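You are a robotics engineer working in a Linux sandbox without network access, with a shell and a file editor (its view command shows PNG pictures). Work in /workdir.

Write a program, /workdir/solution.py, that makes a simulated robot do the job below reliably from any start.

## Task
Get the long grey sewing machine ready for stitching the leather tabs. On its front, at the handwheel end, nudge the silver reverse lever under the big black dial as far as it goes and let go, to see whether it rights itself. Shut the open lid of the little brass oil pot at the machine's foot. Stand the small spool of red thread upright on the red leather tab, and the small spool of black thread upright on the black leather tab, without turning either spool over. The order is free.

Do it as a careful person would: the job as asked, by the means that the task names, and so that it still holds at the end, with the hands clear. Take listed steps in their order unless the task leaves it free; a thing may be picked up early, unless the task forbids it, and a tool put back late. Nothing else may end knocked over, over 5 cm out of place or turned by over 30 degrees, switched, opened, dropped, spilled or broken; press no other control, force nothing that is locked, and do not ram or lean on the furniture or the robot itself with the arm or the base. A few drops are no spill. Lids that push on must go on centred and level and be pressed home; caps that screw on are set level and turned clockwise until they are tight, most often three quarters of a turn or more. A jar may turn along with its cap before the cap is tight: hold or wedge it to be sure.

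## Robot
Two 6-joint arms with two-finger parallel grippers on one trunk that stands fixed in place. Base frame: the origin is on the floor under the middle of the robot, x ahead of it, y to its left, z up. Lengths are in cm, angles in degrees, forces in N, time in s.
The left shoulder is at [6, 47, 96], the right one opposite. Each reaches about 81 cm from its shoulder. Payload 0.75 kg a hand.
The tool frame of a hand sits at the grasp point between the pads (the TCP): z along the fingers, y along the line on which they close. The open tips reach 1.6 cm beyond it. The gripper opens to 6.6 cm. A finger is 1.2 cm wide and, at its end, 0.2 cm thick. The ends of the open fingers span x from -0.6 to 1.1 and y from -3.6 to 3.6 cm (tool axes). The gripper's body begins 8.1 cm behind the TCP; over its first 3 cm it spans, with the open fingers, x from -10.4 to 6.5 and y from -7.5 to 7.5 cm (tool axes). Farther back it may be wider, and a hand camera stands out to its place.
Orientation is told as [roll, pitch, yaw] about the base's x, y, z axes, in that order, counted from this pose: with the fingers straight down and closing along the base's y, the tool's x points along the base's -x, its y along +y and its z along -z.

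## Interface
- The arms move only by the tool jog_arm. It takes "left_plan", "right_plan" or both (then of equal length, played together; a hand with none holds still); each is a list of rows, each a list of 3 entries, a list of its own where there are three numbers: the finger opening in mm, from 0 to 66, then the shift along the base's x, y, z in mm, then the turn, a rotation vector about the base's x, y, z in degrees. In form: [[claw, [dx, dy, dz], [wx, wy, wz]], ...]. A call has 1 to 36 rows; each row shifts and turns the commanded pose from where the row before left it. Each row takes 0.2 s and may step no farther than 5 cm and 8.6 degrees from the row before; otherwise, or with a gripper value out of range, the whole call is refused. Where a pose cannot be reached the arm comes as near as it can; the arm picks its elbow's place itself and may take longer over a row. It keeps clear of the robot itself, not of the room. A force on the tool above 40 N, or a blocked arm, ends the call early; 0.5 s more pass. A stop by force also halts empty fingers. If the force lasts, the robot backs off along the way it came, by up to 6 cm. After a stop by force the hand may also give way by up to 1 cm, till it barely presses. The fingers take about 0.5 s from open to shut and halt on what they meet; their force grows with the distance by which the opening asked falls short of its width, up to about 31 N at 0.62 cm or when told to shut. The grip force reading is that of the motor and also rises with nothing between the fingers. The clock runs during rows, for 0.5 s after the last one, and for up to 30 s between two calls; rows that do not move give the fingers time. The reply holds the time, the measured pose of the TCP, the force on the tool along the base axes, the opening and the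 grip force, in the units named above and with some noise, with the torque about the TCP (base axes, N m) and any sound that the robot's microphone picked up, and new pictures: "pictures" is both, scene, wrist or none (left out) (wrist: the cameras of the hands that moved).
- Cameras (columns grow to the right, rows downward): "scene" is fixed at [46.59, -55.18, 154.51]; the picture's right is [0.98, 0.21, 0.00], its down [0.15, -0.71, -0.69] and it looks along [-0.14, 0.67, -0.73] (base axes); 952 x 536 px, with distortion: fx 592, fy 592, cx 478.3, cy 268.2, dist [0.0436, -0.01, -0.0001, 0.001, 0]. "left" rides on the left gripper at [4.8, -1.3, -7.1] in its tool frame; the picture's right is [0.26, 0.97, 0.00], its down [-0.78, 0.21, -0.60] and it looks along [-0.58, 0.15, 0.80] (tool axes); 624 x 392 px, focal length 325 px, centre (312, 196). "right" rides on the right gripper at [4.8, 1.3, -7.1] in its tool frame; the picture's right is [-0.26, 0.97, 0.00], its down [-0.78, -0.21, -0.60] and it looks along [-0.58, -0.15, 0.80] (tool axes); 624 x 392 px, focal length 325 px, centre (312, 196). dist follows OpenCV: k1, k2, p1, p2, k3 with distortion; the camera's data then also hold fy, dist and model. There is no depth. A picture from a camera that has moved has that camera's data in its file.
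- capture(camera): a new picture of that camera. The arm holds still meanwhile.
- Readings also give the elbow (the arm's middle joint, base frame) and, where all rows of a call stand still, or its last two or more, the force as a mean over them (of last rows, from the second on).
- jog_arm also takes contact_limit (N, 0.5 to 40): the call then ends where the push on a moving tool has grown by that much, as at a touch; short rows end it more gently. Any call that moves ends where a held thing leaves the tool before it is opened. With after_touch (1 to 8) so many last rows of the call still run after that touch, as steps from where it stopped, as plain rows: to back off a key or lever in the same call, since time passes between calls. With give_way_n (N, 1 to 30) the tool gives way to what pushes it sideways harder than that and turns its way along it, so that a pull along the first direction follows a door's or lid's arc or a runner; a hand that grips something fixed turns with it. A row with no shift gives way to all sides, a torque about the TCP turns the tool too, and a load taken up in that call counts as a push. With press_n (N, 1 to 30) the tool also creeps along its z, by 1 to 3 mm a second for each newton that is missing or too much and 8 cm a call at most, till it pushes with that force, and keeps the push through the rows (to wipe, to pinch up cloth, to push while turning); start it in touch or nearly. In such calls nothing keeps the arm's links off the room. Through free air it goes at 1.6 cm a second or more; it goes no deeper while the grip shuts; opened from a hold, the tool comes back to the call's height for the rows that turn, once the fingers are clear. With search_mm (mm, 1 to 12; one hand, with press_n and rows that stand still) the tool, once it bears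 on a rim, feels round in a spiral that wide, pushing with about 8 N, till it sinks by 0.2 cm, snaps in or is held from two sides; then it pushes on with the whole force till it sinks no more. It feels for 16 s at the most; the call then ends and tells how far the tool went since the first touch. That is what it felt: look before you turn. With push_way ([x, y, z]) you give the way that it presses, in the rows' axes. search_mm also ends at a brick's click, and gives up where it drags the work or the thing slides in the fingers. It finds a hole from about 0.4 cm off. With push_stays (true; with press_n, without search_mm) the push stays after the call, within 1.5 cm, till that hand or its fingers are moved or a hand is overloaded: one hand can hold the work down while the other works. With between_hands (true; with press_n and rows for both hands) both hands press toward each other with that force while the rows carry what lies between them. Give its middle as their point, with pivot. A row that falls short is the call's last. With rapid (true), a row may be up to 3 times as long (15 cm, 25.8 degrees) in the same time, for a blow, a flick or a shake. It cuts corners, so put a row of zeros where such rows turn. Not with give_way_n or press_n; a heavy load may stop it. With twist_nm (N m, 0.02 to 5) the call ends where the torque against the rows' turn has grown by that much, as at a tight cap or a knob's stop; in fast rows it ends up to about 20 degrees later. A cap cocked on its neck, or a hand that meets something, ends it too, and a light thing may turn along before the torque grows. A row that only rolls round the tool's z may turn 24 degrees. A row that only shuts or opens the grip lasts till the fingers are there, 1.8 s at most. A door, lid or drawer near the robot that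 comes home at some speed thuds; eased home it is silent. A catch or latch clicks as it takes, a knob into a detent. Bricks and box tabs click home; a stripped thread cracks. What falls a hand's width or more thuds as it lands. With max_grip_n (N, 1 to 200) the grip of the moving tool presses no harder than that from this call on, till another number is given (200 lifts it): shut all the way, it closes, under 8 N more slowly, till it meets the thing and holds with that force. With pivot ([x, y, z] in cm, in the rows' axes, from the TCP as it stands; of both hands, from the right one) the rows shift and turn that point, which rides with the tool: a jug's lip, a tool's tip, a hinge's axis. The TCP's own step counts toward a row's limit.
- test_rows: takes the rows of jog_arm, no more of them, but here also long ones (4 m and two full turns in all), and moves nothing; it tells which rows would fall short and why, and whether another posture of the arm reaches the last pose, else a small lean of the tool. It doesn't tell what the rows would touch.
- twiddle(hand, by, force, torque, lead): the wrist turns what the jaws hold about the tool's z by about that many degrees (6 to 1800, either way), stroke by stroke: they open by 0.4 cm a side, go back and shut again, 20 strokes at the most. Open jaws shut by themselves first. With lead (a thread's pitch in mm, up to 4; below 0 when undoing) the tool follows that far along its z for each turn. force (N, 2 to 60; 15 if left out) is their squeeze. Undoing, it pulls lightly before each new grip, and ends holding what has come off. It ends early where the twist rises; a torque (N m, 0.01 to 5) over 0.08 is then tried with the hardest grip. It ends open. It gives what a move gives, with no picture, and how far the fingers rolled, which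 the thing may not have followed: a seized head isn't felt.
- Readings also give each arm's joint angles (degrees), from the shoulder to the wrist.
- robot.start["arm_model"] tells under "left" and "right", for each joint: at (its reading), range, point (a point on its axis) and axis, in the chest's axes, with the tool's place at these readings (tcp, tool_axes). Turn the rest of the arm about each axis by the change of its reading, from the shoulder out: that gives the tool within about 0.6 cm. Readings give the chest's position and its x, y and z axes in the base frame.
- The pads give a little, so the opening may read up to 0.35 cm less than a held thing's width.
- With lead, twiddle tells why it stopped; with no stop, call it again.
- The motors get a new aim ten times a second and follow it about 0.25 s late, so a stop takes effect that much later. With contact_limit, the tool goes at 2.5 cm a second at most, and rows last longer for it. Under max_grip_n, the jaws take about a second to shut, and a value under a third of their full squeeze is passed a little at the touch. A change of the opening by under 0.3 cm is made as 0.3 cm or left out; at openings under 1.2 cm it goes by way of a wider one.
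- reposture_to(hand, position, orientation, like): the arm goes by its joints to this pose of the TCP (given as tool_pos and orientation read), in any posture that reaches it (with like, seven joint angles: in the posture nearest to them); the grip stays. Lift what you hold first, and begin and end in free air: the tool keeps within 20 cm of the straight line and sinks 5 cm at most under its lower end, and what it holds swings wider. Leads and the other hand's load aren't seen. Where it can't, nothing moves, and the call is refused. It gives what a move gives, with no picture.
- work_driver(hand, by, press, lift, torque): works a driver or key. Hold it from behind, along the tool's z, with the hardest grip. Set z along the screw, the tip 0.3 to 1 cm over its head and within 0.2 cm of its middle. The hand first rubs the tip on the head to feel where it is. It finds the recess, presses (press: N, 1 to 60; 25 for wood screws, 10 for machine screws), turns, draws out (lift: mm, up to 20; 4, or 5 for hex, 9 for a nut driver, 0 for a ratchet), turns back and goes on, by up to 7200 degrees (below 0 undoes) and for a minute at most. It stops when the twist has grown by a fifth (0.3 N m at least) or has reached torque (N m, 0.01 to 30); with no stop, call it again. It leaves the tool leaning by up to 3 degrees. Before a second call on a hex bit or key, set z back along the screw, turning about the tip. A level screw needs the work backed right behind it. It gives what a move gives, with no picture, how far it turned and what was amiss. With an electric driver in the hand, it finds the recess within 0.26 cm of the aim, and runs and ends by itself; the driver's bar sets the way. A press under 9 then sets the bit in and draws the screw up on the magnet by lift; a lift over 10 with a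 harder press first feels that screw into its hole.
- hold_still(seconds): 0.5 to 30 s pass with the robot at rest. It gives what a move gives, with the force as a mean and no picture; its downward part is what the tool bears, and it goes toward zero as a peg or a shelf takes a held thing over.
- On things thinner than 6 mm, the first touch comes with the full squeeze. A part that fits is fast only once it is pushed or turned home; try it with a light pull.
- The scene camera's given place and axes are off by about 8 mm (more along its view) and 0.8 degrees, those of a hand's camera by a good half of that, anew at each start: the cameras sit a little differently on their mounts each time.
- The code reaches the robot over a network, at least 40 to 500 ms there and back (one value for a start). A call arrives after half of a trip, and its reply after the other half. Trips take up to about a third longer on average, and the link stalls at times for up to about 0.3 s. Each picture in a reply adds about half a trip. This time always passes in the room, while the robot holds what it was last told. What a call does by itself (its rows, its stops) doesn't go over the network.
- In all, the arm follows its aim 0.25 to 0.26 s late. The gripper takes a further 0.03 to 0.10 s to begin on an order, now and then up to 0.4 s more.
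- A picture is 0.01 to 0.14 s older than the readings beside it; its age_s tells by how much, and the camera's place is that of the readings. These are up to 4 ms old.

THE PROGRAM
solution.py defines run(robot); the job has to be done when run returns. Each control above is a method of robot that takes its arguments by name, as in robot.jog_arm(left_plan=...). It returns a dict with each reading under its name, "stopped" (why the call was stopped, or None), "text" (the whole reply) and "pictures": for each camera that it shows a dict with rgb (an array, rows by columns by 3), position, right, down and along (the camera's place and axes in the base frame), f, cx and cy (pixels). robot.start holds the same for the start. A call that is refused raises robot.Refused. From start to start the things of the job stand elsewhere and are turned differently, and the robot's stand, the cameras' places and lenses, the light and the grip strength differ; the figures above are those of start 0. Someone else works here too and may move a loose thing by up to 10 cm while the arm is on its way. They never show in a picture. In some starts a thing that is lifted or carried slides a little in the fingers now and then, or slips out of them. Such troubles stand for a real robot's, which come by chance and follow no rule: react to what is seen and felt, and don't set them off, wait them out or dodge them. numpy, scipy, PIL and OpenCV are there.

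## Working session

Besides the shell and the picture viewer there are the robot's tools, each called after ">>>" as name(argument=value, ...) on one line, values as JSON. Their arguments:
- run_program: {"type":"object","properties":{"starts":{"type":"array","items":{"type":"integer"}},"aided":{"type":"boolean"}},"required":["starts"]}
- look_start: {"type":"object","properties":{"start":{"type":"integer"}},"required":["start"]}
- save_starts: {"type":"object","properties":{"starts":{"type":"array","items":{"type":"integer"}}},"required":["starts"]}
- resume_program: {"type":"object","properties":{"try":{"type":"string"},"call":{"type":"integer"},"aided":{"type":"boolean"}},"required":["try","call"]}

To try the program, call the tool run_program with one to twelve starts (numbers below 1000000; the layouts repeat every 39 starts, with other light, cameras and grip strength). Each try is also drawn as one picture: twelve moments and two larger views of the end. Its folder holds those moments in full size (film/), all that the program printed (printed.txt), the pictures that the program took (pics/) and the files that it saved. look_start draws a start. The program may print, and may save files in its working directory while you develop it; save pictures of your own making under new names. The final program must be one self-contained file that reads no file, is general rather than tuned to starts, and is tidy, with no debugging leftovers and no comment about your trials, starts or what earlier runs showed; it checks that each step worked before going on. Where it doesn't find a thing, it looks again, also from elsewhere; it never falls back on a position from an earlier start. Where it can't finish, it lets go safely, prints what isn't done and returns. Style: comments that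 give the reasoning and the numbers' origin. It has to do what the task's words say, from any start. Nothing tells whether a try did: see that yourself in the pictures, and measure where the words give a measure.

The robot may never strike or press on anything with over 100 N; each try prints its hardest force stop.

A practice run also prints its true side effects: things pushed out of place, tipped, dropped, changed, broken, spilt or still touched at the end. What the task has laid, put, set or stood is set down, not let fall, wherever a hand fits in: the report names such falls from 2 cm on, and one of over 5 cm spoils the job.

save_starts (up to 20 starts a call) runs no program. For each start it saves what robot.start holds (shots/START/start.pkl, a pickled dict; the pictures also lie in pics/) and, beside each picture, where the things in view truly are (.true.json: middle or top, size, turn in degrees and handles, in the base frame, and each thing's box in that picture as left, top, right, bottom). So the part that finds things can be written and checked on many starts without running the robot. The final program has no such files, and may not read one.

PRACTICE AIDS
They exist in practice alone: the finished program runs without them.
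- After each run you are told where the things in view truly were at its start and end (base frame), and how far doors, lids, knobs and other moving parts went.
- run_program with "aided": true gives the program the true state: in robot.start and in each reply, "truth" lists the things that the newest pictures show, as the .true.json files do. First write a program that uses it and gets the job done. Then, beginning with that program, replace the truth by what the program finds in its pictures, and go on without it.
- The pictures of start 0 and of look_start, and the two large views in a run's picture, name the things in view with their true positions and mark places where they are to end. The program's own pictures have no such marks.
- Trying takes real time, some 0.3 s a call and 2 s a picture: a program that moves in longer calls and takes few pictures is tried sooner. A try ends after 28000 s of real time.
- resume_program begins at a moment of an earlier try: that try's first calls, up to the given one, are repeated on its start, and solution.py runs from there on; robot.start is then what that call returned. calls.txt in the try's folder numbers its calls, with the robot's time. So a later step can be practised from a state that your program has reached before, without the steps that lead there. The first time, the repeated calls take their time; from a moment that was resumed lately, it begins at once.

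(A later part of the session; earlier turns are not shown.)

>>> run_program(starts=[12,3,5,7,13,14], aided=true)

```text
start 12: the program ran to its end; ended at 180 s after 120 calls; force stops 0; side effects: none; picture: runs/011_start12/film.png
truly, at the start (base frame, cm): reverse lever middle [62.8, 17.5, 87.1], turned to -0.0 degrees (shut 0.0, open 22.0); oil reservoir lid middle [63.3, 10.1, 91.2], turned to 110.0 degrees (shut 0.0, open 110.0); thread spool middle [62.1, -12.5, 84.1], turned 17.0 degrees; leather tab middle [45.4, -19.4, 82.1], turned -17.0 degrees; thread spool middle [55.4, -5.5, 84.1], turned 39.0 degrees; leather tab middle [42.0, 7.0, 82.3], turned -180.0 degrees; thread tension knob middle [65.6, 73.6, 96.7], turned to 120.0 degrees (shut 0.0, open 240.0); loose elastic cord middle [54.6, 64.2, 82.2]; loose elastic cord middle [54.4, 59.6, 82.1]
truly, at the end (base frame, cm): reverse lever middle [62.8, 17.5, 87.1], turned to -0.0 degrees (shut 0.0, open 22.0); oil reservoir lid middle [63.3, 6.5, 88.6], turned to -0.0 degrees (shut 0.0, open 110.0); thread spool middle [45.5, -18.9, 84.4], turned 42.0 degrees; leather tab middle [45.4, -19.4, 82.1], turned -17.0 degrees; thread spool middle [42.0, 7.4, 84.6], turned 50.0 degrees; leather tab middle [42.1, 7.2, 82.3], turned -180.0 degrees; loose elastic cord middle [54.4, 59.6, 82.1]; loose elastic cord middle [54.6, 64.2, 82.2]; wound bobbin middle [72.2, 32.9, 105.0], turned 90.0 degrees
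truly, parts that move: reverse lever turns from 0 (shut) to 22 (open) degrees: -0 at the start, -0 to 22 on the way, -0 at the end; oil reservoir lid turns from 0 (shut) to 110 (open) degrees: 110 at the start, -0 to 110 on the way, -0 at the end; thread tension knob turns from 0 (shut) to 240 (open) degrees: 120 at the start, 120 to 120 on the way, 120 at the end; stitch length dial turns from 0 (shut) to 120 (open) degrees: 60 at the start, 60 to 60 on the way, 60 at the end; handwheel turns from 0 (shut) to 360 (open) degrees: 0 at the start, 0 to 0 on the way, 0 at the end; machine power switch turns from -12 (shut) to 12 (open) degrees: -12 at the start, -12 to -12 on the way, -12 at the end
The reverse lever went to its stop and was let go; it righted itself.
The oil pot is shut.
Both spools stand on their tabs.
The machine is ready.

start 3: the program ran to its end; ended at 196 s after 119 calls; force stops 0; side effects: none; picture: runs/011_start3/film.png
truly, at the start (base frame, cm): reverse lever middle [52.8, 17.5, 87.1], turned to -0.0 degrees (shut 0.0, open 22.0); oil reservoir lid middle [53.3, 10.1, 91.2], turned to 110.0 degrees (shut 0.0, open 110.0); thread spool middle [40.7, -12.4, 84.1], turned -29.0 degrees; leather tab middle [49.1, -18.1, 82.1], turned 165.0 degrees; thread spool middle [43.8, -7.3, 84.1], turned 1.0 degrees; leather tab middle [32.0, 7.0, 82.3], turned -180.0 degrees; stitch length dial middle [54.8, 17.5, 92.5], turned to 60.0 degrees (shut 0.0, open 120.0); winder tension knob middle [64.6, 23.4, 107.7], turned to 90.0 degrees (shut 0.0, open 180.0); wound bobbin middle [62.2, 32.9, 105.0], turned 90.0 degrees; handwheel middle [61.2, -1.2, 98.4], turned to 0.0 degrees (shut 0.0, open 360.0); bobbin winder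 latch middle [63.7, 35.0, 105.0], turned to 0.0 degrees (shut 0.0, open 46.0); thin cord middle [54.1, 24.8, 83.0]; thin cord middle [54.2, 23.7, 82.8]; thin cord middle [53.9, 25.4, 82.9]; thin cord middle [53.8, 25.1, 82.7]; thin cord middle [54.1, 24.2, 82.7]
truly, at the end (base frame, cm): reverse lever middle [52.8, 17.5, 87.1], turned to -0.0 degrees (shut 0.0, open 22.0); oil reservoir lid middle [53.3, 6.5, 88.6], turned to -0.0 degrees (shut 0.0, open 110.0); thread spool middle [49.4, -18.1, 84.4], turned -40.0 degrees; leather tab middle [49.1, -18.1, 82.1], turned 165.0 degrees; thread spool middle [31.8, 7.1, 84.6], turned 18.0 degrees; leather tab middle [32.0, 7.1, 82.3], turned 180.0 degrees; loose elastic cord middle [44.4, 59.5, 82.1]; wound bobbin middle [62.2, 32.9, 105.0], turned 90.0 degrees; bobbin winder latch middle [63.7, 35.0, 105.0], turned to 0.0 degrees (shut 0.0, open 46.0); loose elastic cord middle [44.6, 64.2, 82.2]; thread tension knob middle [55.6, 73.6, 96.7], turned to 120.0 degrees (shut 0.0, open 240.0); thin cord middle [53.2, 29.4, 82.7]; thin cord middle [53.3, 29.4, 82.4]; thin cord middle [53.4, 29.1, 82.7]; thin cord middle [53.3, 29.1, 82.4]; thin cord middle [53.3, 28.7, 82.2]
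truly, parts that move: reverse lever turns from 0 (shut) to 22 (open) degrees: -0 at the start, -0 to 22 on the way, -0 at the end; oil reservoir lid turns from 0 (shut) to 110 (open) degrees: 110 at the start, -0 to 110 on the way, -0 at the end; stitch length dial turns from 0 (shut) to 120 (open) degrees: 60 at the start, 60 to 60 on the way, 60 at the end; winder tension knob turns from 0 (shut) to 180 (open) degrees: 90 at the start, 90 to 90 on the way, 90 at the end; handwheel turns from 0 (shut) to 360 (open) degrees: 0 at the start, 0 to 0 on the way, 0 at the end; bobbin winder latch turns from 0 (shut) to 46 (open) degrees: 0 at the start, 0 to 0 on the way, 0 at the end; machine power switch turns from -12 (shut) to 12 (open) degrees: -12 at the start, -12 to -12 on the way, -12 at the end; thread tension knob turns from 0 (shut) to 240 (open) degrees: 120 at the start, 120 to 120 on the way, 120 at the end
The reverse lever went to its stop and was let go; it righted itself.
The oil pot is shut.
Both spools stand on their tabs.
The machine is ready.

start 5: the program ran to its end; ended at 199 s after 135 calls; force stops 0; side effects: none; picture: runs/011_start5/film.png
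truly, at the start (base frame, cm): reverse lever middle [52.8, 22.5, 87.1], turned to -0.0 degrees (shut 0.0, open 22.0); oil reservoir lid middle [53.3, 15.1, 91.2], turned to 110.0 degrees (shut 0.0, open 110.0); thread spool middle [59.1, -3.3, 84.1], turned -86.0 degrees; leather tab middle [34.8, -16.1, 82.1], turned 75.0 degrees; thread spool middle [43.9, 7.0, 84.1], turned 148.0 degrees; leather tab middle [32.0, 12.0, 82.3], turned -180.0 degrees; thread tension knob middle [55.6, 78.6, 96.7], turned to 120.0 degrees (shut 0.0, open 240.0); loose elastic cord middle [44.6, 69.2, 82.2]; loose elastic cord middle [44.4, 64.5, 82.1]; handwheel middle [61.2, 3.8, 98.4], turned to 0.0 degrees (shut 0.0, open 360.0); presser foot middle [63.1, 86.6, 85.8], slid to 0.79 (shut 0.0, open 1.1); stitch length dial middle [54.8, 22.5, 92.5], turned to 60.0 degrees (shut 0.0, open 120.0); bobbin slide plate middle [60.4, 90.0, 82.1], slid to 0.0 (shut 0.0, open 5.0)
truly, at the end (base frame, cm): reverse lever middle [52.8, 22.5, 87.1], turned to -0.0 degrees (shut 0.0, open 22.0); oil reservoir lid middle [53.3, 11.5, 88.6], turned to -0.0 degrees (shut 0.0, open 110.0); thread spool middle [34.8, -16.2, 84.4], turned -49.0 degrees; leather tab middle [34.8, -16.1, 82.1], turned 74.0 degrees; thread spool middle [32.0, 11.8, 84.6], turned 162.0 degrees; leather tab middle [32.1, 12.0, 82.3], turned 179.0 degrees; wound bobbin middle [62.2, 37.9, 105.0], turned 90.0 degrees; bobbin winder latch middle [63.7, 40.0, 105.0], turned to 0.0 degrees (shut 0.0, open 46.0); loose elastic cord middle [44.4, 64.5, 82.1]; winder tension knob middle [64.6, 28.4, 107.7], turned to 90.0 degrees (shut 0.0, open 180.0); thin cord middle [53.2, 34.4, 82.7]; thin cord middle [53.4, 34.1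, 82.7]; thin cord middle [53.3, 34.4, 82.4]; thin cord middle [53.3, 34.1, 82.4]; stitch length dial middle [54.8, 22.5, 92.5], turned to 60.0 degrees (shut 0.0, open 120.0); loose elastic cord middle [44.6, 69.2, 82.2]
truly, parts that move: reverse lever turns from 0 (shut) to 22 (open) degrees: -0 at the start, -0 to 22 on the way, -0 at the end; oil reservoir lid turns from 0 (shut) to 110 (open) degrees: 110 at the start, -0 to 110 on the way, -0 at the end; thread tension knob turns from 0 (shut) to 240 (open) degrees: 120 at the start, 120 to 120 on the way, 120 at the end; handwheel turns from 0 (shut) to 360 (open) degrees: 0 at the start, 0 to 0 on the way, 0 at the end; presser foot slides from 0 (shut) to 11 (open) mm: 7.9 at the start, 7.9 to 7.9 on the way, 7.9 at the end; stitch length dial turns from 0 (shut) to 120 (open) degrees: 60 at the start, 60 to 60 on the way, 60 at the end; bobbin slide plate slides from 0 (shut) to 50 (open) mm: 0 at the start, 0 to 0 on the way, 0 at the end; winder tension knob turns from 0 (shut) to 180 (open) degrees: 90 at the start, 90 to 90 on the way, 90 at the end
The reverse lever went to its stop and was let go; it righted itself.
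The oil pot is shut.
Trouble: the red spool is not where it was.
Both spools stand on their tabs.
The machine is ready.

start 7: the program ran to its end; ended at 180 s after 121 calls; force stops 0; side effects: none; picture: runs/011_start7/film.png
truly, at the start (base frame, cm): reverse lever middle [52.8, 7.5, 87.1], turned to -0.0 degrees (shut 0.0, open 22.0); oil reservoir lid middle [53.3, 0.1, 91.2], turned to 110.0 degrees (shut 0.0, open 110.0); thread spool middle [56.0, -22.4, 84.1], turned 5.0 degrees; leather tab middle [36.8, -26.4, 82.1], turned 17.0 degrees; thread spool middle [39.4, -15.9, 84.1], turned -177.0 degrees; leather tab middle [32.0, -3.0, 82.3], turned -180.0 degrees; stitch length dial middle [54.8, 7.5, 92.5], turned to 60.0 degrees (shut 0.0, open 120.0); handwheel middle [61.2, -11.2, 98.4], turned to 0.0 degrees (shut 0.0, open 360.0); winder tension knob middle [64.6, 13.4, 107.7], turned to 90.0 degrees (shut 0.0, open 180.0); wound bobbin middle [62.2, 22.9, 105.0], turned 90.0 degrees; thin cord middle [54.2, 13.7, 82.8]; thin cord middle [54.1, 14.8, 83.0]; thin cord middle [53.9, 15.4, 82.9]; thin cord middle [53.8, 15.1, 82.7]; thin cord middle [53.7, 16.1, 82.8]; thin cord middle [54.1, 14.2, 82.7]
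truly, at the end (base frame, cm): reverse lever middle [52.8, 7.5, 87.1], turned to -0.0 degrees (shut 0.0, open 22.0); oil reservoir lid middle [53.3, -3.5, 88.6], turned to -0.0 degrees (shut 0.0, open 110.0); thread spool middle [37.0, -26.4, 84.4], turned 13.0 degrees; leather tab middle [36.8, -26.4, 82.1], turned 17.0 degrees; thread spool middle [32.2, -2.9, 84.6], turned -150.0 degrees; loose elastic cord middle [44.4, 49.5, 82.1]; thread tension knob middle [55.6, 63.6, 96.7], turned to 120.0 degrees (shut 0.0, open 240.0); loose elastic cord middle [44.6, 54.2, 82.2]; thread take-up lever middle [56.4, 67.1, 100.9], turned to 0.0 degrees (shut 0.0, open 45.0); wound bobbin middle [62.2, 22.9, 105.0], turned 90.0 degrees; bobbin winder latch middle [63.7, 25.0, 105.0], turned to 0.0 degrees (shut 0.0, open 46.0)
truly, parts that move: reverse lever turns from 0 (shut) to 22 (open) degrees: -0 at the start, -0 to 22 on the way, -0 at the end; oil reservoir lid turns from 0 (shut) to 110 (open) degrees: 110 at the start, -0 to 110 on the way, -0 at the end; stitch length dial turns from 0 (shut) to 120 (open) degrees: 60 at the start, 60 to 60 on the way, 60 at the end; handwheel turns from 0 (shut) to 360 (open) degrees: 0 at the start, 0 to 0 on the way, 0 at the end; winder tension knob turns from 0 (shut) to 180 (open) degrees: 90 at the start, 90 to 90 on the way, 90 at the end; bobbin winder latch turns from 0 (shut) to 46 (open) degrees: 0 at the start, 0 to 0 on the way, 0 at the end; machine power switch turns from -12 (shut) to 12 (open) degrees: -12 at the start, -12 to -12 on the way, -12 at the end; thread tension knob turns from 0 (shut) to 240 (open) degrees: 120 at the start, 120 to 120 on the way, 120 at the end
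The reverse lever went to its stop and was let go; it righted itself.
The oil pot is shut.
Both spools stand on their tabs.
The machine is ready.

start 13: the program ran to its end; ended at 193 s after 119 calls; force stops 0; side effects: none; picture: runs/011_start13/film.png
truly, at the start (base frame, cm): reverse lever middle [52.8, 17.5, 87.1], turned to -0.0 degrees (shut 0.0, open 22.0); oil reservoir lid middle [53.3, 10.1, 91.2], turned to 110.0 degrees (shut 0.0, open 110.0); thread spool middle [35.5, -21.1, 84.1], turned 59.0 degrees; leather tab middle [34.0, -9.0, 82.1], turned -90.0 degrees; thread spool middle [42.3, -4.4, 84.1], turned -103.0 degrees; leather tab middle [32.0, 7.0, 82.3], turned -180.0 degrees; handwheel middle [61.2, -1.2, 98.4], turned to 0.0 degrees (shut 0.0, open 360.0); stitch length dial middle [54.8, 17.5, 92.5], turned to 60.0 degrees (shut 0.0, open 120.0); winder tension knob middle [64.6, 23.5, 107.7], turned to 90.0 degrees (shut 0.0, open 180.0); wound bobbin middle [62.2, 32.9, 105.0], turned 90.0 degrees; thin cord middle [54.2, 23.7, 82.8]; thin cord middle [54.1, 24.8, 83.0]; thin cord middle [54.3, 23.8, 82.7]; thin cord middle [54.1, 24.2, 82.7]; thin cord middle [53.8, 25.1, 82.7]; thin cord middle [53.9, 25.5, 82.9]
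truly, at the end (base frame, cm): reverse lever middle [52.8, 17.5, 87.1], turned to -0.0 degrees (shut 0.0, open 22.0); oil reservoir lid middle [53.3, 6.5, 88.6], turned to -0.0 degrees (shut 0.0, open 110.0); leather tab middle [34.0, -9.0, 82.1], turned -90.0 degrees; thread spool middle [31.7, 7.5, 84.6], turned -109.0 degrees; wound bobbin middle [62.2, 32.9, 105.0], turned 90.0 degrees; bobbin winder latch middle [63.7, 35.0, 105.0], turned to 0.0 degrees (shut 0.0, open 46.0); thin cord middle [53.2, 29.4, 82.7]; thin cord middle [53.2, 29.5, 82.4]; thin cord middle [53.4, 29.1, 82.7]; thin cord middle [53.3, 29.1, 82.4]; winder tension knob middle [64.6, 23.5, 107.7], turned to 90.0 degrees (shut 0.0, open 180.0); thin cord middle [53.3, 28.7, 82.2]; thin cord middle [53.5, 28.8, 82.4]; thin cord middle [53.5, 27.7, 82.6]; thin cord middle [53.6, 27.8, 82.5]; thin cord middle [53.6, 27.5, 82.3]
truly, parts that move: reverse lever turns from 0 (shut) to 22 (open) degrees: -0 at the start, -0 to 22 on the way, -0 at the end; oil reservoir lid turns from 0 (shut) to 110 (open) degrees: 110 at the start, -0 to 110 on the way, -0 at the end; handwheel turns from 0 (shut) to 360 (open) degrees: 0 at the start, 0 to 0 on the way, 0 at the end; stitch length dial turns from 0 (shut) to 120 (open) degrees: 60 at the start, 60 to 60 on the way, 60 at the end; winder tension knob turns from 0 (shut) to 180 (open) degrees: 90 at the start, 90 to 90 on the way, 90 at the end; bobbin winder latch turns from 0 (shut) to 46 (open) degrees: 0 at the start, 0 to 0 on the way, 0 at the end; machine power switch turns from -12 (shut) to 12 (open) degrees: -12 at the start, -12 to -12 on the way, -12 at the end
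The reverse lever went to its stop and was let go; it righted itself.
The oil pot is shut.
Both spools stand on their tabs.
The machine is ready.

start 14: the program ran to its end; ended at 189 s after 128 calls; force stops 0; side effects: none; picture: runs/011_start14/film.png
truly, at the start (base frame, cm): reverse lever middle [52.8, 17.5, 87.1], turned to -0.0 degrees (shut 0.0, open 22.0); oil reservoir lid middle [53.3, 10.1, 91.2], turned to 110.0 degrees (shut 0.0, open 110.0); thread spool middle [54.3, -16.3, 84.1], turned 77.0 degrees; leather tab middle [40.5, -7.8, 82.1], turned 29.0 degrees; thread spool middle [45.1, 5.7, 84.1], turned 21.0 degrees; leather tab middle [32.0, 7.0, 82.3], turned -180.0 degrees; stitch length dial middle [54.8, 17.5, 92.5], turned to 60.0 degrees (shut 0.0, open 120.0); winder tension knob middle [64.6, 23.4, 107.7], turned to 90.0 degrees (shut 0.0, open 180.0); wound bobbin middle [62.2, 32.9, 105.0], turned 90.0 degrees; thin cord middle [54.1, 24.8, 83.0]; thin cord middle [54.2, 23.7, 82.8]; thin cord middle [53.9, 25.4, 82.9]; thin cord middle [53.7, 26.1, 82.8]; thin cord middle [53.8, 25.1, 82.7]; thin cord middle [54.1, 24.2, 82.7]; thin cord middle [53.7, 26.5, 82.9]
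truly, at the end (base frame, cm): reverse lever middle [52.8, 17.5, 87.1], turned to -0.0 degrees (shut 0.0, open 22.0); oil reservoir lid middle [53.3, 6.5, 88.6], turned to -0.0 degrees (shut 0.0, open 110.0); thread spool middle [40.9, -7.5, 84.4], turned 93.0 degrees; leather tab middle [40.5, -7.8, 82.1], turned 29.0 degrees; thread spool middle [31.9, 7.3, 84.6], turned 28.0 degrees; leather tab middle [32.1, 7.1, 82.3], turned -180.0 degrees; wound bobbin middle [62.2, 32.9, 105.0], turned 90.0 degrees; bobbin winder latch middle [63.7, 35.0, 105.0], turned to 0.0 degrees (shut 0.0, open 46.0); thin cord middle [53.2, 29.4, 82.7]; thin cord middle [53.3, 29.4, 82.4]; thin cord middle [53.4, 29.1, 82.7]; thin cord middle [53.3, 29.1, 82.4]; thin cord middle [53.3, 28.7, 82.2]; thin cord middle [53.5, 28.7, 82.4]; winder tension knob middle [64.6, 23.4, 107.7], turned to 90.0 degrees (shut 0.0, open 180.0); thin cord middle [53.6, 27.7, 82.6]
truly, parts that move: reverse lever turns from 0 (shut) to 22 (open) degrees: -0 at the start, -0 to 22 on the way, -0 at the end; oil reservoir lid turns from 0 (shut) to 110 (open) degrees: 110 at the start, -0 to 110 on the way, -0 at the end; stitch length dial turns from 0 (shut) to 120 (open) degrees: 60 at the start, 60 to 60 on the way, 60 at the end; winder tension knob turns from 0 (shut) to 180 (open) degrees: 90 at the start, 90 to 90 on the way, 90 at the end; bobbin winder latch turns from 0 (shut) to 46 (open) degrees: 0 at the start, 0 to 0 on the way, 0 at the end; handwheel turns from 0 (shut) to 360 (open) degrees: 0 at the start, 0 to 0 on the way, 0 at the end; machine power switch turns from -12 (shut) to 12 (open) degrees: -12 at the start, -12 to -12 on the way, -12 at the end; thread tension knob turns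 from 0 (shut) to 240 (open) degrees: 120 at the start, 120 to 120 on the way, 120 at the end
The reverse lever went to its stop and was let go; it righted itself.
The oil pot is shut.
Trouble: the black spool is not where it was.
Both spools stand on their tabs.
The machine is ready.
```

```bash
cd /workdir && ls dev runs && wc -l dev/p*.py && cat dev/build.sh && cat dev/d.sh
```

```text
dev:
base.py
blk.py
build.sh
camerr.py
d.sh
e.py
e1.py
e2.py
ed1.py
ev.py
feat.pkl
geo.py
geo1.pkl
geo1.py
geo2.py
geo3.py
geo4.py
lay.py
lg.py
mont.py
old_hand.py
p0_debug.py
p1_vision.py
p2_room.py
p3_hand.py
p4_task.py
reach.py
scat.py
tab.py
tp.py
tv.py
v1
whl.py
whl2.py
z1.py
z10.py
z11.py
z12.py
z13.py
z14.py
z15.py
z2.py
z3.py
z4.py
z5.py
z6.py
z7.py
z8.py
z9.py
zoom.py

runs:
003_start0
004_start0
005_start0
006_start0
006_start3
007_start0
007_start1
007_start10
007_start18
007_start5
007_start9
008_start10
008_start18
008_start5
008_start9
009_start10
009_start11
009_start18
009_start20
009_start8
009_start9
010_start1
010_start11
010_start12
010_start2
010_start4
010_start6
011_start12
011_start13
011_start14
011_start3
011_start5
011_start7
   38 dev/p0_debug.py
  492 dev/p1_vision.py
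  155 dev/p2_room.py
  139 dev/p3_hand.py
  486 dev/p4_task.py
 1310 total
#!/bin/sh
cd /workdir; cat dev/p1_vision.py dev/p0_debug.py dev/p2_room.py dev/p3_hand.py dev/p4_task.py > solution.py; python3 -c "import ast;ast.parse(open('solution.py').read())"
#!/bin/sh
# d.sh run from to : compact debug log
sed -n "${2:-1},${3:-9999}p" /workdir/runs/$1/dbg.txt | sed 's/, /,/g; s/np.float64//g; s/  */ /g' | cut -c1-${W:-200}
```

```bash
cd /workdir && cat dev/p4_task.py
```

```text
# ---------------------------------------------------------------------------------------------
# The job
# ---------------------------------------------------------------------------------------------

COLOURS = ("red", "black")
GRIP_HEIGHT = 3.0     # on the spool's axis: above its centre of mass, the tips well off the table
CARRY_HEIGHT = 2.2    # of the spool's foot: over tabs and bed plate, yet a slip does little harm
GRIP_FORCE = 15.0
PUSH_TILT = 48        # for lever and lid: steeper, the hand's housing nears the machine's front
ANY_SIDE = sorted(range(-70, 71, 10), key=abs)

# Views for finding the machine, over the robot's own deck: the TCP, the yaw and the tilt.
MACHINE_VIEWS = [((30, 26, 110), -25, 22), ((30, 16, 110), -5, 22), ((28, 8, 112), -15, 15),
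                 ((28, 34, 112), -15, 28), ((26, 20, 112), -45, 15), ((28, 40, 112), 10, 22)]
# Points to look at, spread over the free table at the handwheel end, the nearer ones first.
TABLE_POINTS = [(-8, -12), (-19, -3), (-12, -25), (1, -20), (-7, 0), (-18, -14), (0, -33),
                (-15, -36), (11, -22), (-14, 10), (10, -34), (3, -12)]

Plan = namedtuple("Plan", "merit colour hand pick put")


def way_in(yaw, tilt):
    """The direction in which a hand closes in on a spool. It is a little flatter than the
    fingers, which keeps the whole spool in the camera's view."""
    return pointing(yaw, tilt + 15)[:, 2]


def stops_at(foot):
    """Where the TCP comes by in taking or leaving a spool that stands on `foot`."""
    grip = foot + GRIP_HEIGHT * UP
    return lambda yaw, tilt: np.vstack([grip - np.outer([0, 2.5, 5.5, 11], way_in(yaw, tilt)),
                                        grip + (CARRY_HEIGHT + 0.8) * UP])


class Job:
    def __init__(self, robot):
        self.left, self.right = Hand(robot, "left"), Hand(robot, "right")
        self.machine_found = self.lid_shut = False
        self.spools, self.tabs = {}, {}     # by colour, as last seen
        self.leads = []                     # places where one of them went missing
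        self.standing = set()               # the colours whose spools were seen on their tabs
        self.turns = []                     # the colours in the order in which they were taken up
        self.tried = []                     # colour, side and tilt of each attempt at a spool
        self.troubles = 0

    # ----- Getting about -----

    def solids(self, but=None):
        if not self.machine_found:
            return []
        spools = [spool_solid(foot) for colour, foot in self.spools.items() if colour != but]
        return MACHINE_SOLIDS + FITTING_SOLIDS + spools + ([] if self.lid_shut else [OPEN_LID_SOLID])

    def follow_route(self, hand, position, axes):
        poses = route(hand, position, axes, hand_points(hand.opening), self.solids())
        hand.play([row for pose in poses for row in hand.rows_to(*pose, step=4.0)])

    def park(self, hand):
        """Over the robot's own deck, in front of the shoulder: clear of table and other arm."""
        position = hand.shoulder + [24, 0, 16]
        if np.linalg.norm(hand.aim - position) > 3:
            self.follow_route(hand, position, pointing(0, 0))

    def travel(self, hand, position, axes):
        self.park(self.left if hand is self.right else self.right)
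        self.follow_route(hand, position, axes)

    def look_at(self, hands, point, distance, tilts, asides=ANY_SIDE):
        """Bring a camera to that distance, with the point between the fingertips in its picture.
        The first of the hands and tilts that has room and ease is taken. Gives hand and picture."""
        for hand, tilt in itertools.product(hands, tilts):
            ahead = hand.eye + distance * unit(TIPS - hand.eye)
            stance = best_stance(hand, lambda *angles: (point - pointing(*angles) @ ahead)[None],
                                 hand_points(FULL_OPEN), self.solids(), tilt, asides)
            if stance.room > 2.0:
                axes = pointing(stance.yaw, tilt)
                dbg("look_at", hand.side, np.array(point), distance, np.round(stance, 1))
                self.travel(hand, point - axes @ ahead, axes)
                return hand, hand.look()
        raise OutOfReach("no hand can look there")

    def back_off(self, hand):
        """Leave what is between or under the fingers, by the steepest way that has room and ease."""
        # Friction holds a rising arm 1.5 below its command, so the command rises by that first.
        start, points = hand.tcp + 1.5 * UP, hand_points(hand.width) @ hand.axes.T

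        def merit(slant):
            path = start + np.outer([2, 4, 6, 8], turn(-slant * hand.axes[:, 1]) @ UP)
            room = clearance(path[:, None] + points, self.solids())
            return min(room, 1.8) + min(ease(hand, path, hand.axes), 0) - 0.005 * slant

        way = turn(-max(range(0, 76, 15), key=merit) * hand.axes[:, 1]) @ UP
        dbg("back_off", way)
        hand.play(hand.rows_to(start, step=0.8) + hand.rows_to(start + 8 * way, step=1.5))

    def let_go(self, hand, lowest):
        """Lower what the hand holds till it rests, take the arm's push off it again, and open."""
        # A spool gives a little in the fingers, so half a step already counts as stalling.
        stalled = hand.press_down(0.35, 0.7, lowest, share=0.5)
        dbg("down", hand.tcp, lowest, stalled)
        hand.go(hand.aim + 0.7 * UP)
        hand.grip(FULL_OPEN)

    def recover(self, hand):
        """After trouble: set down what is held, and bring the hand up and open."""
        if hand.holds:
            self.let_go(hand, lowest=1.8)
        elif hand.opening == 0 and hand.width > 0.3:   # a rim is pinched: just release it
            hand.grip(min(hand.width + 1.0, FULL_OPEN))
        if hand.opening < FULL_OPEN or self.machine_found and hand.tcp[2] < 10:
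            self.back_off(hand)
            hand.grip(FULL_OPEN)

    def persist(self, step, tries):
        """Try a step till it ends without trouble. Tells whether it did."""
        for _ in range(tries):
            try:
                step()
                return True
            except Trouble as trouble:
                dbg("TROUBLE", trouble)
                print(f"Trouble: {trouble}.")
                self.troubles += 1
            for hand in (self.left, self.right):
                try:
                    self.recover(hand)
                except Trouble as trouble:
                    print(f"Trouble in backing off: {trouble}.")
        return False

    # ----- The machine -----

    @property
    def pot_top(self):
        return LID_TOP if self.lid_shut else POT_RIM

    def learn(self, hand, fit):
        """Tell places from the machine as this fit has it. Gives the picture anew, in those terms."""
        hand.learn(fit)
        self.spools = {colour: foot - fit.values for colour, foot in self.spools.items()}
        self.tabs = {colour: Tab(tab.middle - fit.values, tab.yaw) for colour, tab in self.tabs.items()}
        return hand.picture()

    def find_machine(self):
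        hand = self.left
        for position, yaw, tilt in MACHINE_VIEWS:
            self.travel(hand, np.array(position, float), pointing(yaw, tilt))
            fit = find_machine(hand.look(), POT_RIM, hand.lean_spread)
            tag(kind="findmachine", fit=fit and tuple(fit))
            if fit:
                hand.learn(fit)
                self.right.move_origin(hand.origin)
                self.machine_found = True
                return
        raise Trouble("the oil pot and the dial were not found")

    def sight_machine(self, hand, distance, tilt, point=(0, 8, 9)):
        """Look at pot and dial from the front; if they don't show well, from elsewhere."""
        for farther, shift in ((0, (0, 0, 0)), (3, (0, -2, 0)), (6, (0, 2, -1)), (9, (0, 0, -1))):
            try:
                _, picture = self.look_at([hand], np.add(point, shift), distance + farther,
                                          [tilt, tilt + 10, tilt - 10], hand.squarer)
            except OutOfReach:
                continue
            fit = fit_machine(picture, self.pot_top, np.zeros(3), 2.0, hand.lean_spread + 0.5) \
                or find_machine(picture, self.pot_top, hand.lean_spread)
            tag(kind="sight", fit=fit and tuple(fit), top=self.pot_top)
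            if fit:
                return self.learn(hand, fit)
        raise Trouble(f"the {hand.side} hand gets no view of the oil pot and the dial")

    def pushing_axes(self, tips):
        """The left hand's axes for bringing its shut fingertips to these places on the machine.
        A flatter hand reaches farther, but brings its camera nearer the table."""
        points = hand_points(0)
        stances = [best_stance(self.left, lambda *angles: tips - pointing(*angles) @ TIPS,
                               points[points[:, 2] < -2], MACHINE_SOLIDS, tilt, self.left.squarer)
                   for tilt in (PUSH_TILT, PUSH_TILT + 6, PUSH_TILT + 12)]
        stance = max(stances, key=lambda stance: min(stance.merit, 2.5) - 0.03 * stance.tilt)
        dbg("stance", np.round(stance, 1))
        if stance.room < 0.5:
            raise OutOfReach("the left hand has no room to push")
        return pointing(stance.yaw, stance.tilt)

    def view_lever(self, position, axes):
        """A picture from right above the paddle, with the machine placed anew by its dial."""
        hand = self.left
        hand.go(position, axes, step=1.5)
        fit = fit_dial(hand.look())
        tag(kind="lever", fit=fit and tuple(fit), top=self.pot_top)
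        return self.learn(hand, fit) if fit else hand.picture()

    def try_lever(self):
        hand = self.left
        # The slanting fingertips touch with their lower edge, 0.35 under their middle.
        spot = PADDLE + 0.35 * UP
        for distance in (26, 20):
            self.sight_machine(hand, distance, PUSH_TILT)
        axes = self.pushing_axes(spot + np.outer([-2.3, 2.5], UP))
        above = spot + [-1, 0, 2.5] - axes @ TIPS
        before = self.view_lever(above, axes)
        hand.grip(0)
        touch = spot - hand.axes @ TIPS
        hand.settle(touch + 0.9 * UP, 0.3)
        dbg("tips", hand.tips)
        # The paddle sinks by 2.2. A hand that stalls in the first half of that has met a stiff
        # spring and presses on; one that sinks by half as much again has slipped off.
        stalled = hand.press_down(0.5, 1.0, touch[2] - 3.3)
        if stalled and hand.tcp[2] > touch[2] - 1.3:
            stalled = hand.press_down(0.5, 2.0, touch[2] - 3.3)
        dbg("tips", hand.tips, stalled, hand.lift)
        if not stalled or hand.tcp[2] > touch[2] - 1.3:
            raise Trouble("the lever was not felt to reach its stop")
        hand.go(above + 1.5 * UP, step=0.7)
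        hand.grip(FULL_OPEN)
        swing = lever_swing(before, self.view_lever(hand.aim + above - hand.tcp, axes))
        dbg("swing", swing, DEBUG[-1][1].max())
        print("The reverse lever went to its stop and was let go;",
              "the picture does not tell whether it righted itself." if swing is None else
              "it righted itself." if swing < 7 else f"it stayed {swing} degrees down.")

    def check_lid(self):
        self.lid_shut = lid_looks_shut(self.sight_machine(self.left, 27, 35, point=(0, 5.5, 8.5)))
        tag(kind="lid")
        dbg("lid looks shut", self.lid_shut, np.round(DEBUG[-1][1:], 2))
        return self.lid_shut

    def push_lid(self):
        hand = self.left
        # The lid reaches 5.9 from its hinge; the fingertips push it at 4, a little on the near side.
        angles = np.radians([120, 100, 85, 70, 55, 40, 30])
        arc = LID_HINGE + np.c_[np.full(len(angles), -0.4), -4 * np.cos(angles), 4 * np.sin(angles)]
        behind = np.array([-0.4, 6.3, 10.3])   # in the gap between the open lid and the dial
        self.sight_machine(hand, 20, PUSH_TILT)
        axes = self.pushing_axes(np.vstack([behind, arc, arc[-1] - 1.5 * UP]))
        hand.grip(0)
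        hand.go(behind + [-3.5, 0, 1] - axes @ TIPS, axes, step=1.5)
        tips = hand.axes @ TIPS
        hand.settle(behind - tips, 0.35)
        dbg("tips", hand.tips)
        lag = (hand.aim - hand.tcp) * X - 0.3 * Y
        hand.play([row for point in arc for row in hand.rows_to(point - tips + lag, step=0.5)])
        hand.press_down(0.5, 1.0, LID_TOP - 0.8 - tips[2])
        if hand.tips[2] > LID_TOP + 0.8:   # it may be a stiff hinge rather than the pot's rim
            hand.press_down(0.5, 1.5, LID_TOP - 0.8 - tips[2])
        dbg("tips", hand.tips, hand.lift)
        self.lid_shut = hand.tips[2] < LID_TOP + 1.5   # as felt; the picture has the last word
        self.back_off(hand)
        hand.grip(FULL_OPEN)

    def shut_lid(self):
        if not self.check_lid():
            self.push_lid()
            if not self.check_lid():
                raise Trouble("the lid does not look shut")
        print("The oil pot is shut.")

    # ----- Keeping track of spools and tabs -----

    def varied(self, tilts):
        """The tilts in an order that changes with each trouble, so that a look is not just repeated."""
        return np.roll(tilts, -self.troubles)

    def survey(self):
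        """Look over the table till both spools and both tabs are known, or there is no more of it."""
        points, self.leads = self.leads + TABLE_POINTS, []
        for point in points:
            if len(self.spools) == len(self.tabs) == 2:
                return
            try:
                hand, picture = self.look_at([self.right, self.left], np.r_[point, 3], 32, self.varied([10, 18, 26]))
            except OutOfReach:
                continue
            spools = {}  # DEBUG
            for colour in COLOURS:
                foot = find_spool(picture, colour, hand.lean_spread)
                if foot is not None:
                    self.spools.setdefault(colour, foot)
                    spools[colour] = foot  # DEBUG
                    picture.hide(spool_hull(foot))
                tab = colour not in self.tabs and find_tab(picture, colour, hand.lean_spread)
                if tab:
                    self.tabs[colour] = tab
            dbg("search", {c: np.round(f, 1).tolist() for c, f in spools.items()}, {c: np.round([*t.middle, t.yaw], 1).tolist() for c, t in self.tabs.items()})
            tag(kind="search", spools=spools, tabs={c: tuple(t) for c, t in self.tabs.items()})

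    def spot_spool(self, picture, colour, leeway):
        """The spool's foot in this picture; it is trouble if that is not within `leeway` of its place."""
        before = self.spools[colour]
        foot = fit_spool(picture, colour, before, 0.7)
        if foot is None:
            foot = find_spool(picture, colour, 1.0)
        dbg("spool", colour, before, foot)
        if foot is None or np.linalg.norm(foot - before) > leeway:
            tag(kind="spool", colour=colour, before=before, foot=foot)
            del self.spools[colour]
            self.leads.append(before[:2] if foot is None else foot[:2])
            self.standing.discard(colour)
            raise Trouble(f"the {colour} spool is not where it was")
        return foot

    def sight_spool(self, picture, colour, leeway):
        """Place a spool anew. If the other has left its place, it may now stand in the hand's way."""
        before = self.spools[colour]  # DEBUG
        self.spools[colour] = self.spot_spool(picture, colour, leeway)
        tag(kind="spool", colour=colour, before=before, foot=self.spools[colour])
        for other in set(self.spools) - {colour}:
            if in_plain_view(picture, self.spools[other], self.solids(but=other)):
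                self.spot_spool(picture, other, 3.5)

    def near_tab(self, colour):
        return np.linalg.norm(self.spools[colour] - self.tabs[colour].middle) < TAB_LENGTH / 2

    def inspect(self, colour):
        """Take a close look at a tab. Tells whether its spool stands on it with its whole foot."""
        before = self.tabs[colour]
        _, picture = self.look_at([self.right, self.left], before.middle + 3 * UP, 22, self.varied([10, 20, 30]))
        near = self.near_tab(colour)
        if near:
            self.sight_spool(picture, colour, TAB_LENGTH / 2)
            picture.hide(spool_hull(self.spools[colour]))
        tab = fit_tab(picture, colour, before, 1.0, 0.5) or find_tab(picture, colour, 1.0)
        tag(kind="inspect" if near else "tab", colour=colour, before=tuple(before), tab=tab and tuple(tab))
        dbg("tab", colour, np.r_[before], tab and np.r_[tab])
        if not tab:
            self.leads.append(self.tabs.pop(colour).middle[:2])
            raise Trouble(f"the {colour} tab is not where it was")
        self.tabs[colour] = tab
        # The way to the foot is surer than its distance, so that way is followed to the tab's level.
        way = self.spools[colour] - picture.eye
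        foot = picture.eye + way * (tab.middle - picture.eye)[2] / way[2]
        along, across, _ = np.abs((foot - tab.middle) @ turn(tab.yaw * UP))
        dbg("INSPECT", colour, (foot - tab.middle) @ turn(tab.yaw * UP), near)
        rim = SPOOL_RADIUS + 0.3   # 0.3 for what the picture leaves in doubt
        if near and along + rim < TAB_LENGTH / 2 and across + rim < TAB_WIDTH / 2:
            self.standing.add(colour)
        return colour in self.standing

    # ----- Moving a spool -----

    def plan(self, colour):
        """The best hand and stances. The tilt stays the same, so the spool stays upright, and both
        stances turn to the same side, so the wrist need not pass through straight between them."""
        plans, points, solids = [], hand_points(FULL_OPEN), self.solids(but=colour)
        for hand, tilt, side in itertools.product((self.right, self.left), range(10, 56, 5), (1, -1)):
            pick, put = (best_stance(hand, stops_at(foot), points, solids, tilt, side * np.arange(0, 71, 5))
                         for foot in (self.spools[colour], self.tabs[colour].middle))
            # 20 degrees show the spool well; from 50 on the camera comes near the table. The right
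            # hand has done the looking. What has been tried before is not tried again so readily.
            cost = 0.02 * abs(tilt - 20) + 0.1 * max(tilt - 50, 0) + (hand is self.left)
            cost += 0.2 * self.tried.count((colour, hand.side, tilt))
            plans.append(Plan(min(pick.merit, put.merit) - cost, colour, hand, pick, put))
        return max(plans, key=lambda plan: plan.merit)

    def check_plan(self, plan):
        """Where room is short, plan anew from one picture of both the spool and the machine."""
        if plan.pick.room < 3.0:
            hand, picture = self.look_at([plan.hand], self.spools[plan.colour] + [0, 2, 3], 24, [25, 35, 45])
            fit = fit_machine(picture, self.pot_top, np.zeros(3), 1.5, hand.lean_spread)
            tag(fit=fit and tuple(fit), top=self.pot_top)
            self.sight_spool(self.learn(hand, fit) if fit else picture, plan.colour, 3.0)
            plan = self.plan(plan.colour)
        dbg("PLAN", plan.colour, plan.hand.side, np.round(plan.pick, 1), np.round(plan.put, 1))
        self.tried.append((plan.colour, plan.hand.side, plan.pick.tilt))
        if min(plan.pick.room, plan.put.room) < -0.5:   # the boxes are that much larger than the hand
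            raise Trouble(f"no hand gets at the {plan.colour} spool")
        return plan

    def take(self, plan):
        """Close in with a look at each stage, and grip. Gives the spool's foot and axis in tool axes."""
        hand, colour = plan.hand, plan.colour
        way = way_in(plan.pick.yaw, plan.pick.tilt)

        def grip():
            return self.spools[colour] + GRIP_HEIGHT * UP

        self.travel(hand, grip() - 11 * way, pointing(plan.pick.yaw, plan.pick.tilt))
        self.sight_spool(hand.look(), colour, 3.0)
        hand.go(grip() - 5.5 * way, step=1.5)
        self.sight_spool(hand.look(), colour, 1.5)
        for _ in range(3):
            hand.settle(grip(), 0.3)
            self.sight_spool(hand.look(), colour, 1.5)
            dbg("miss", (grip() - hand.tcp) @ hand.axes)
            if np.linalg.norm(grip() - hand.tcp) < 0.4:
                break
        hand.grip(0, max_grip_n=GRIP_FORCE)
        self.check_hold(hand, colour)
        return self.sight_held(hand, hand.look(), hand.axes.T @ (self.spools[colour] - hand.tcp), hand.axes[2])

    def check_hold(self, hand, colour):
        if not hand.holds:
            raise Trouble(f"the {colour} spool is not in the fingers")

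    def sight_held(self, hand, picture, foot, axis):
        """How the spool sits in the fingers now, or, failing that, how it sat; in tool axes."""
        seen = fit_held_spool(picture, hand.tcp + hand.axes @ foot, hand.axes @ axis)
        tag(kind="held", foot=seen and seen[0], axis=seen and seen[1])
        dbg("held", foot, seen and hand.axes.T @ (seen[0] - hand.tcp), seen and np.degrees(seen[1][:2]), DEBUG[-1][1])
        return (hand.axes.T @ (seen[0] - hand.tcp), hand.axes.T @ seen[1]) if seen else (foot, axis)

    def carry(self, plan, foot, axis):
        """Bring the held spool over its tab, low and slowly. Gives where the TCP has to set it down."""
        hand, colour = plan.hand, plan.colour
        axes = pointing(plan.put.yaw, plan.put.tilt)
        height = hand.tcp[2] + CARRY_HEIGHT
        hand.settle(np.r_[hand.tcp[:2], height], 0.7)
        self.check_hold(hand, colour)
        over = np.r_[(self.tabs[colour].middle - axes @ foot)[:2], height]
        points = np.vstack([hand_points(hand.width), spool_hull(foot, axis)])
        for position, turned in route(hand, over, axes, points, self.solids(but=colour), level=True):
            hand.go(np.r_[position[:2], hand.aim[2] + 0.7 * (height - hand.tcp[2])], turned, step=1.5)
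            self.check_hold(hand, colour)
        picture = hand.look()
        foot, axis = self.sight_held(hand, picture, foot, axis)
        picture.hide(hand.tcp + spool_hull(foot, axis) @ hand.axes.T)
        tab = fit_tab(picture, colour, self.tabs[colour], 1.0, 0.25)
        tag(kind="over", colour=colour, before=tuple(self.tabs[colour]), tab=tab and tuple(tab))
        dbg("tab", np.r_[self.tabs[colour]], tab and np.r_[tab])
        if tab:
            self.tabs[colour] = tab
        return self.tabs[colour].middle - hand.axes @ foot

    def move_spool(self, plan):
        hand = plan.hand
        foot, axis = self.take(plan)
        try:
            rest = self.carry(plan, foot, axis)
            hand.settle(rest + 1.0 * UP, 0.4)
            self.let_go(hand, rest[2] - 1.5)
            dbg("rest", hand.tcp - rest)
        finally:
            # Whether set down or slipped, the spool is now about under the fingers.
            self.spools[plan.colour] = (hand.tcp + hand.axes @ foot) * [1, 1, 0]
            if hand.opening == 0: hand.look(); tag(kind="trouble")  # DEBUG
        self.back_off(hand)

    def next_colour(self):
        """Spools away from their tabs come first, and of two the easier: it may be in the other's
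        way. One that has given trouble waits for the other."""
        self.survey()
        known = [colour for colour in COLOURS
                 if colour in self.spools and colour in self.tabs and colour not in self.standing]
        if not known:
            raise Trouble("a spool or a tab was not found")
        colour = min(known, key=lambda colour: (self.near_tab(colour), self.turns.count(colour),
                                                -self.plan(colour).merit))
        self.turns.append(colour)
        return colour

    def stand_spools(self):
        if not self.turns:
            # This tells the right hand its lean, and where the machine is by its own readings.
            self.persist(lambda: self.sight_machine(self.right, 30, 35), 1)
        for _ in range(8):
            colour = self.next_colour()
            if not self.inspect(colour):
                # The other spool may be knocked or moved meanwhile, so it will get another look.
                self.standing.clear()
                self.move_spool(self.check_plan(self.plan(colour)))
                self.inspect(colour)
            if len(self.standing) == 2:
                print("Both spools stand on their tabs.")
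                return
        raise Trouble("the spools do not stay on their tabs")

    def stand_clear(self):
        for hand in (self.right, self.left):
            self.park(hand)


def run(robot):
    try:
        job = Job(robot)
        found = job.persist(job.find_machine, 2)
        steps = [("the reverse lever was not tried to its stop", job.try_lever, 3),
                 ("the oil pot is not shut", job.shut_lid, 3),
                 ("the spools do not both stand on their tabs", job.stand_spools, 8)]
        undone = [what for what, step, tries in steps if not (found and job.persist(step, tries))]
        if not job.persist(job.stand_clear, 2):
            undone.append("the hands are not clear")
        print("Not done: " + "; ".join(undone) + "." if undone else "The machine is ready.")
    finally:
        dump()
```

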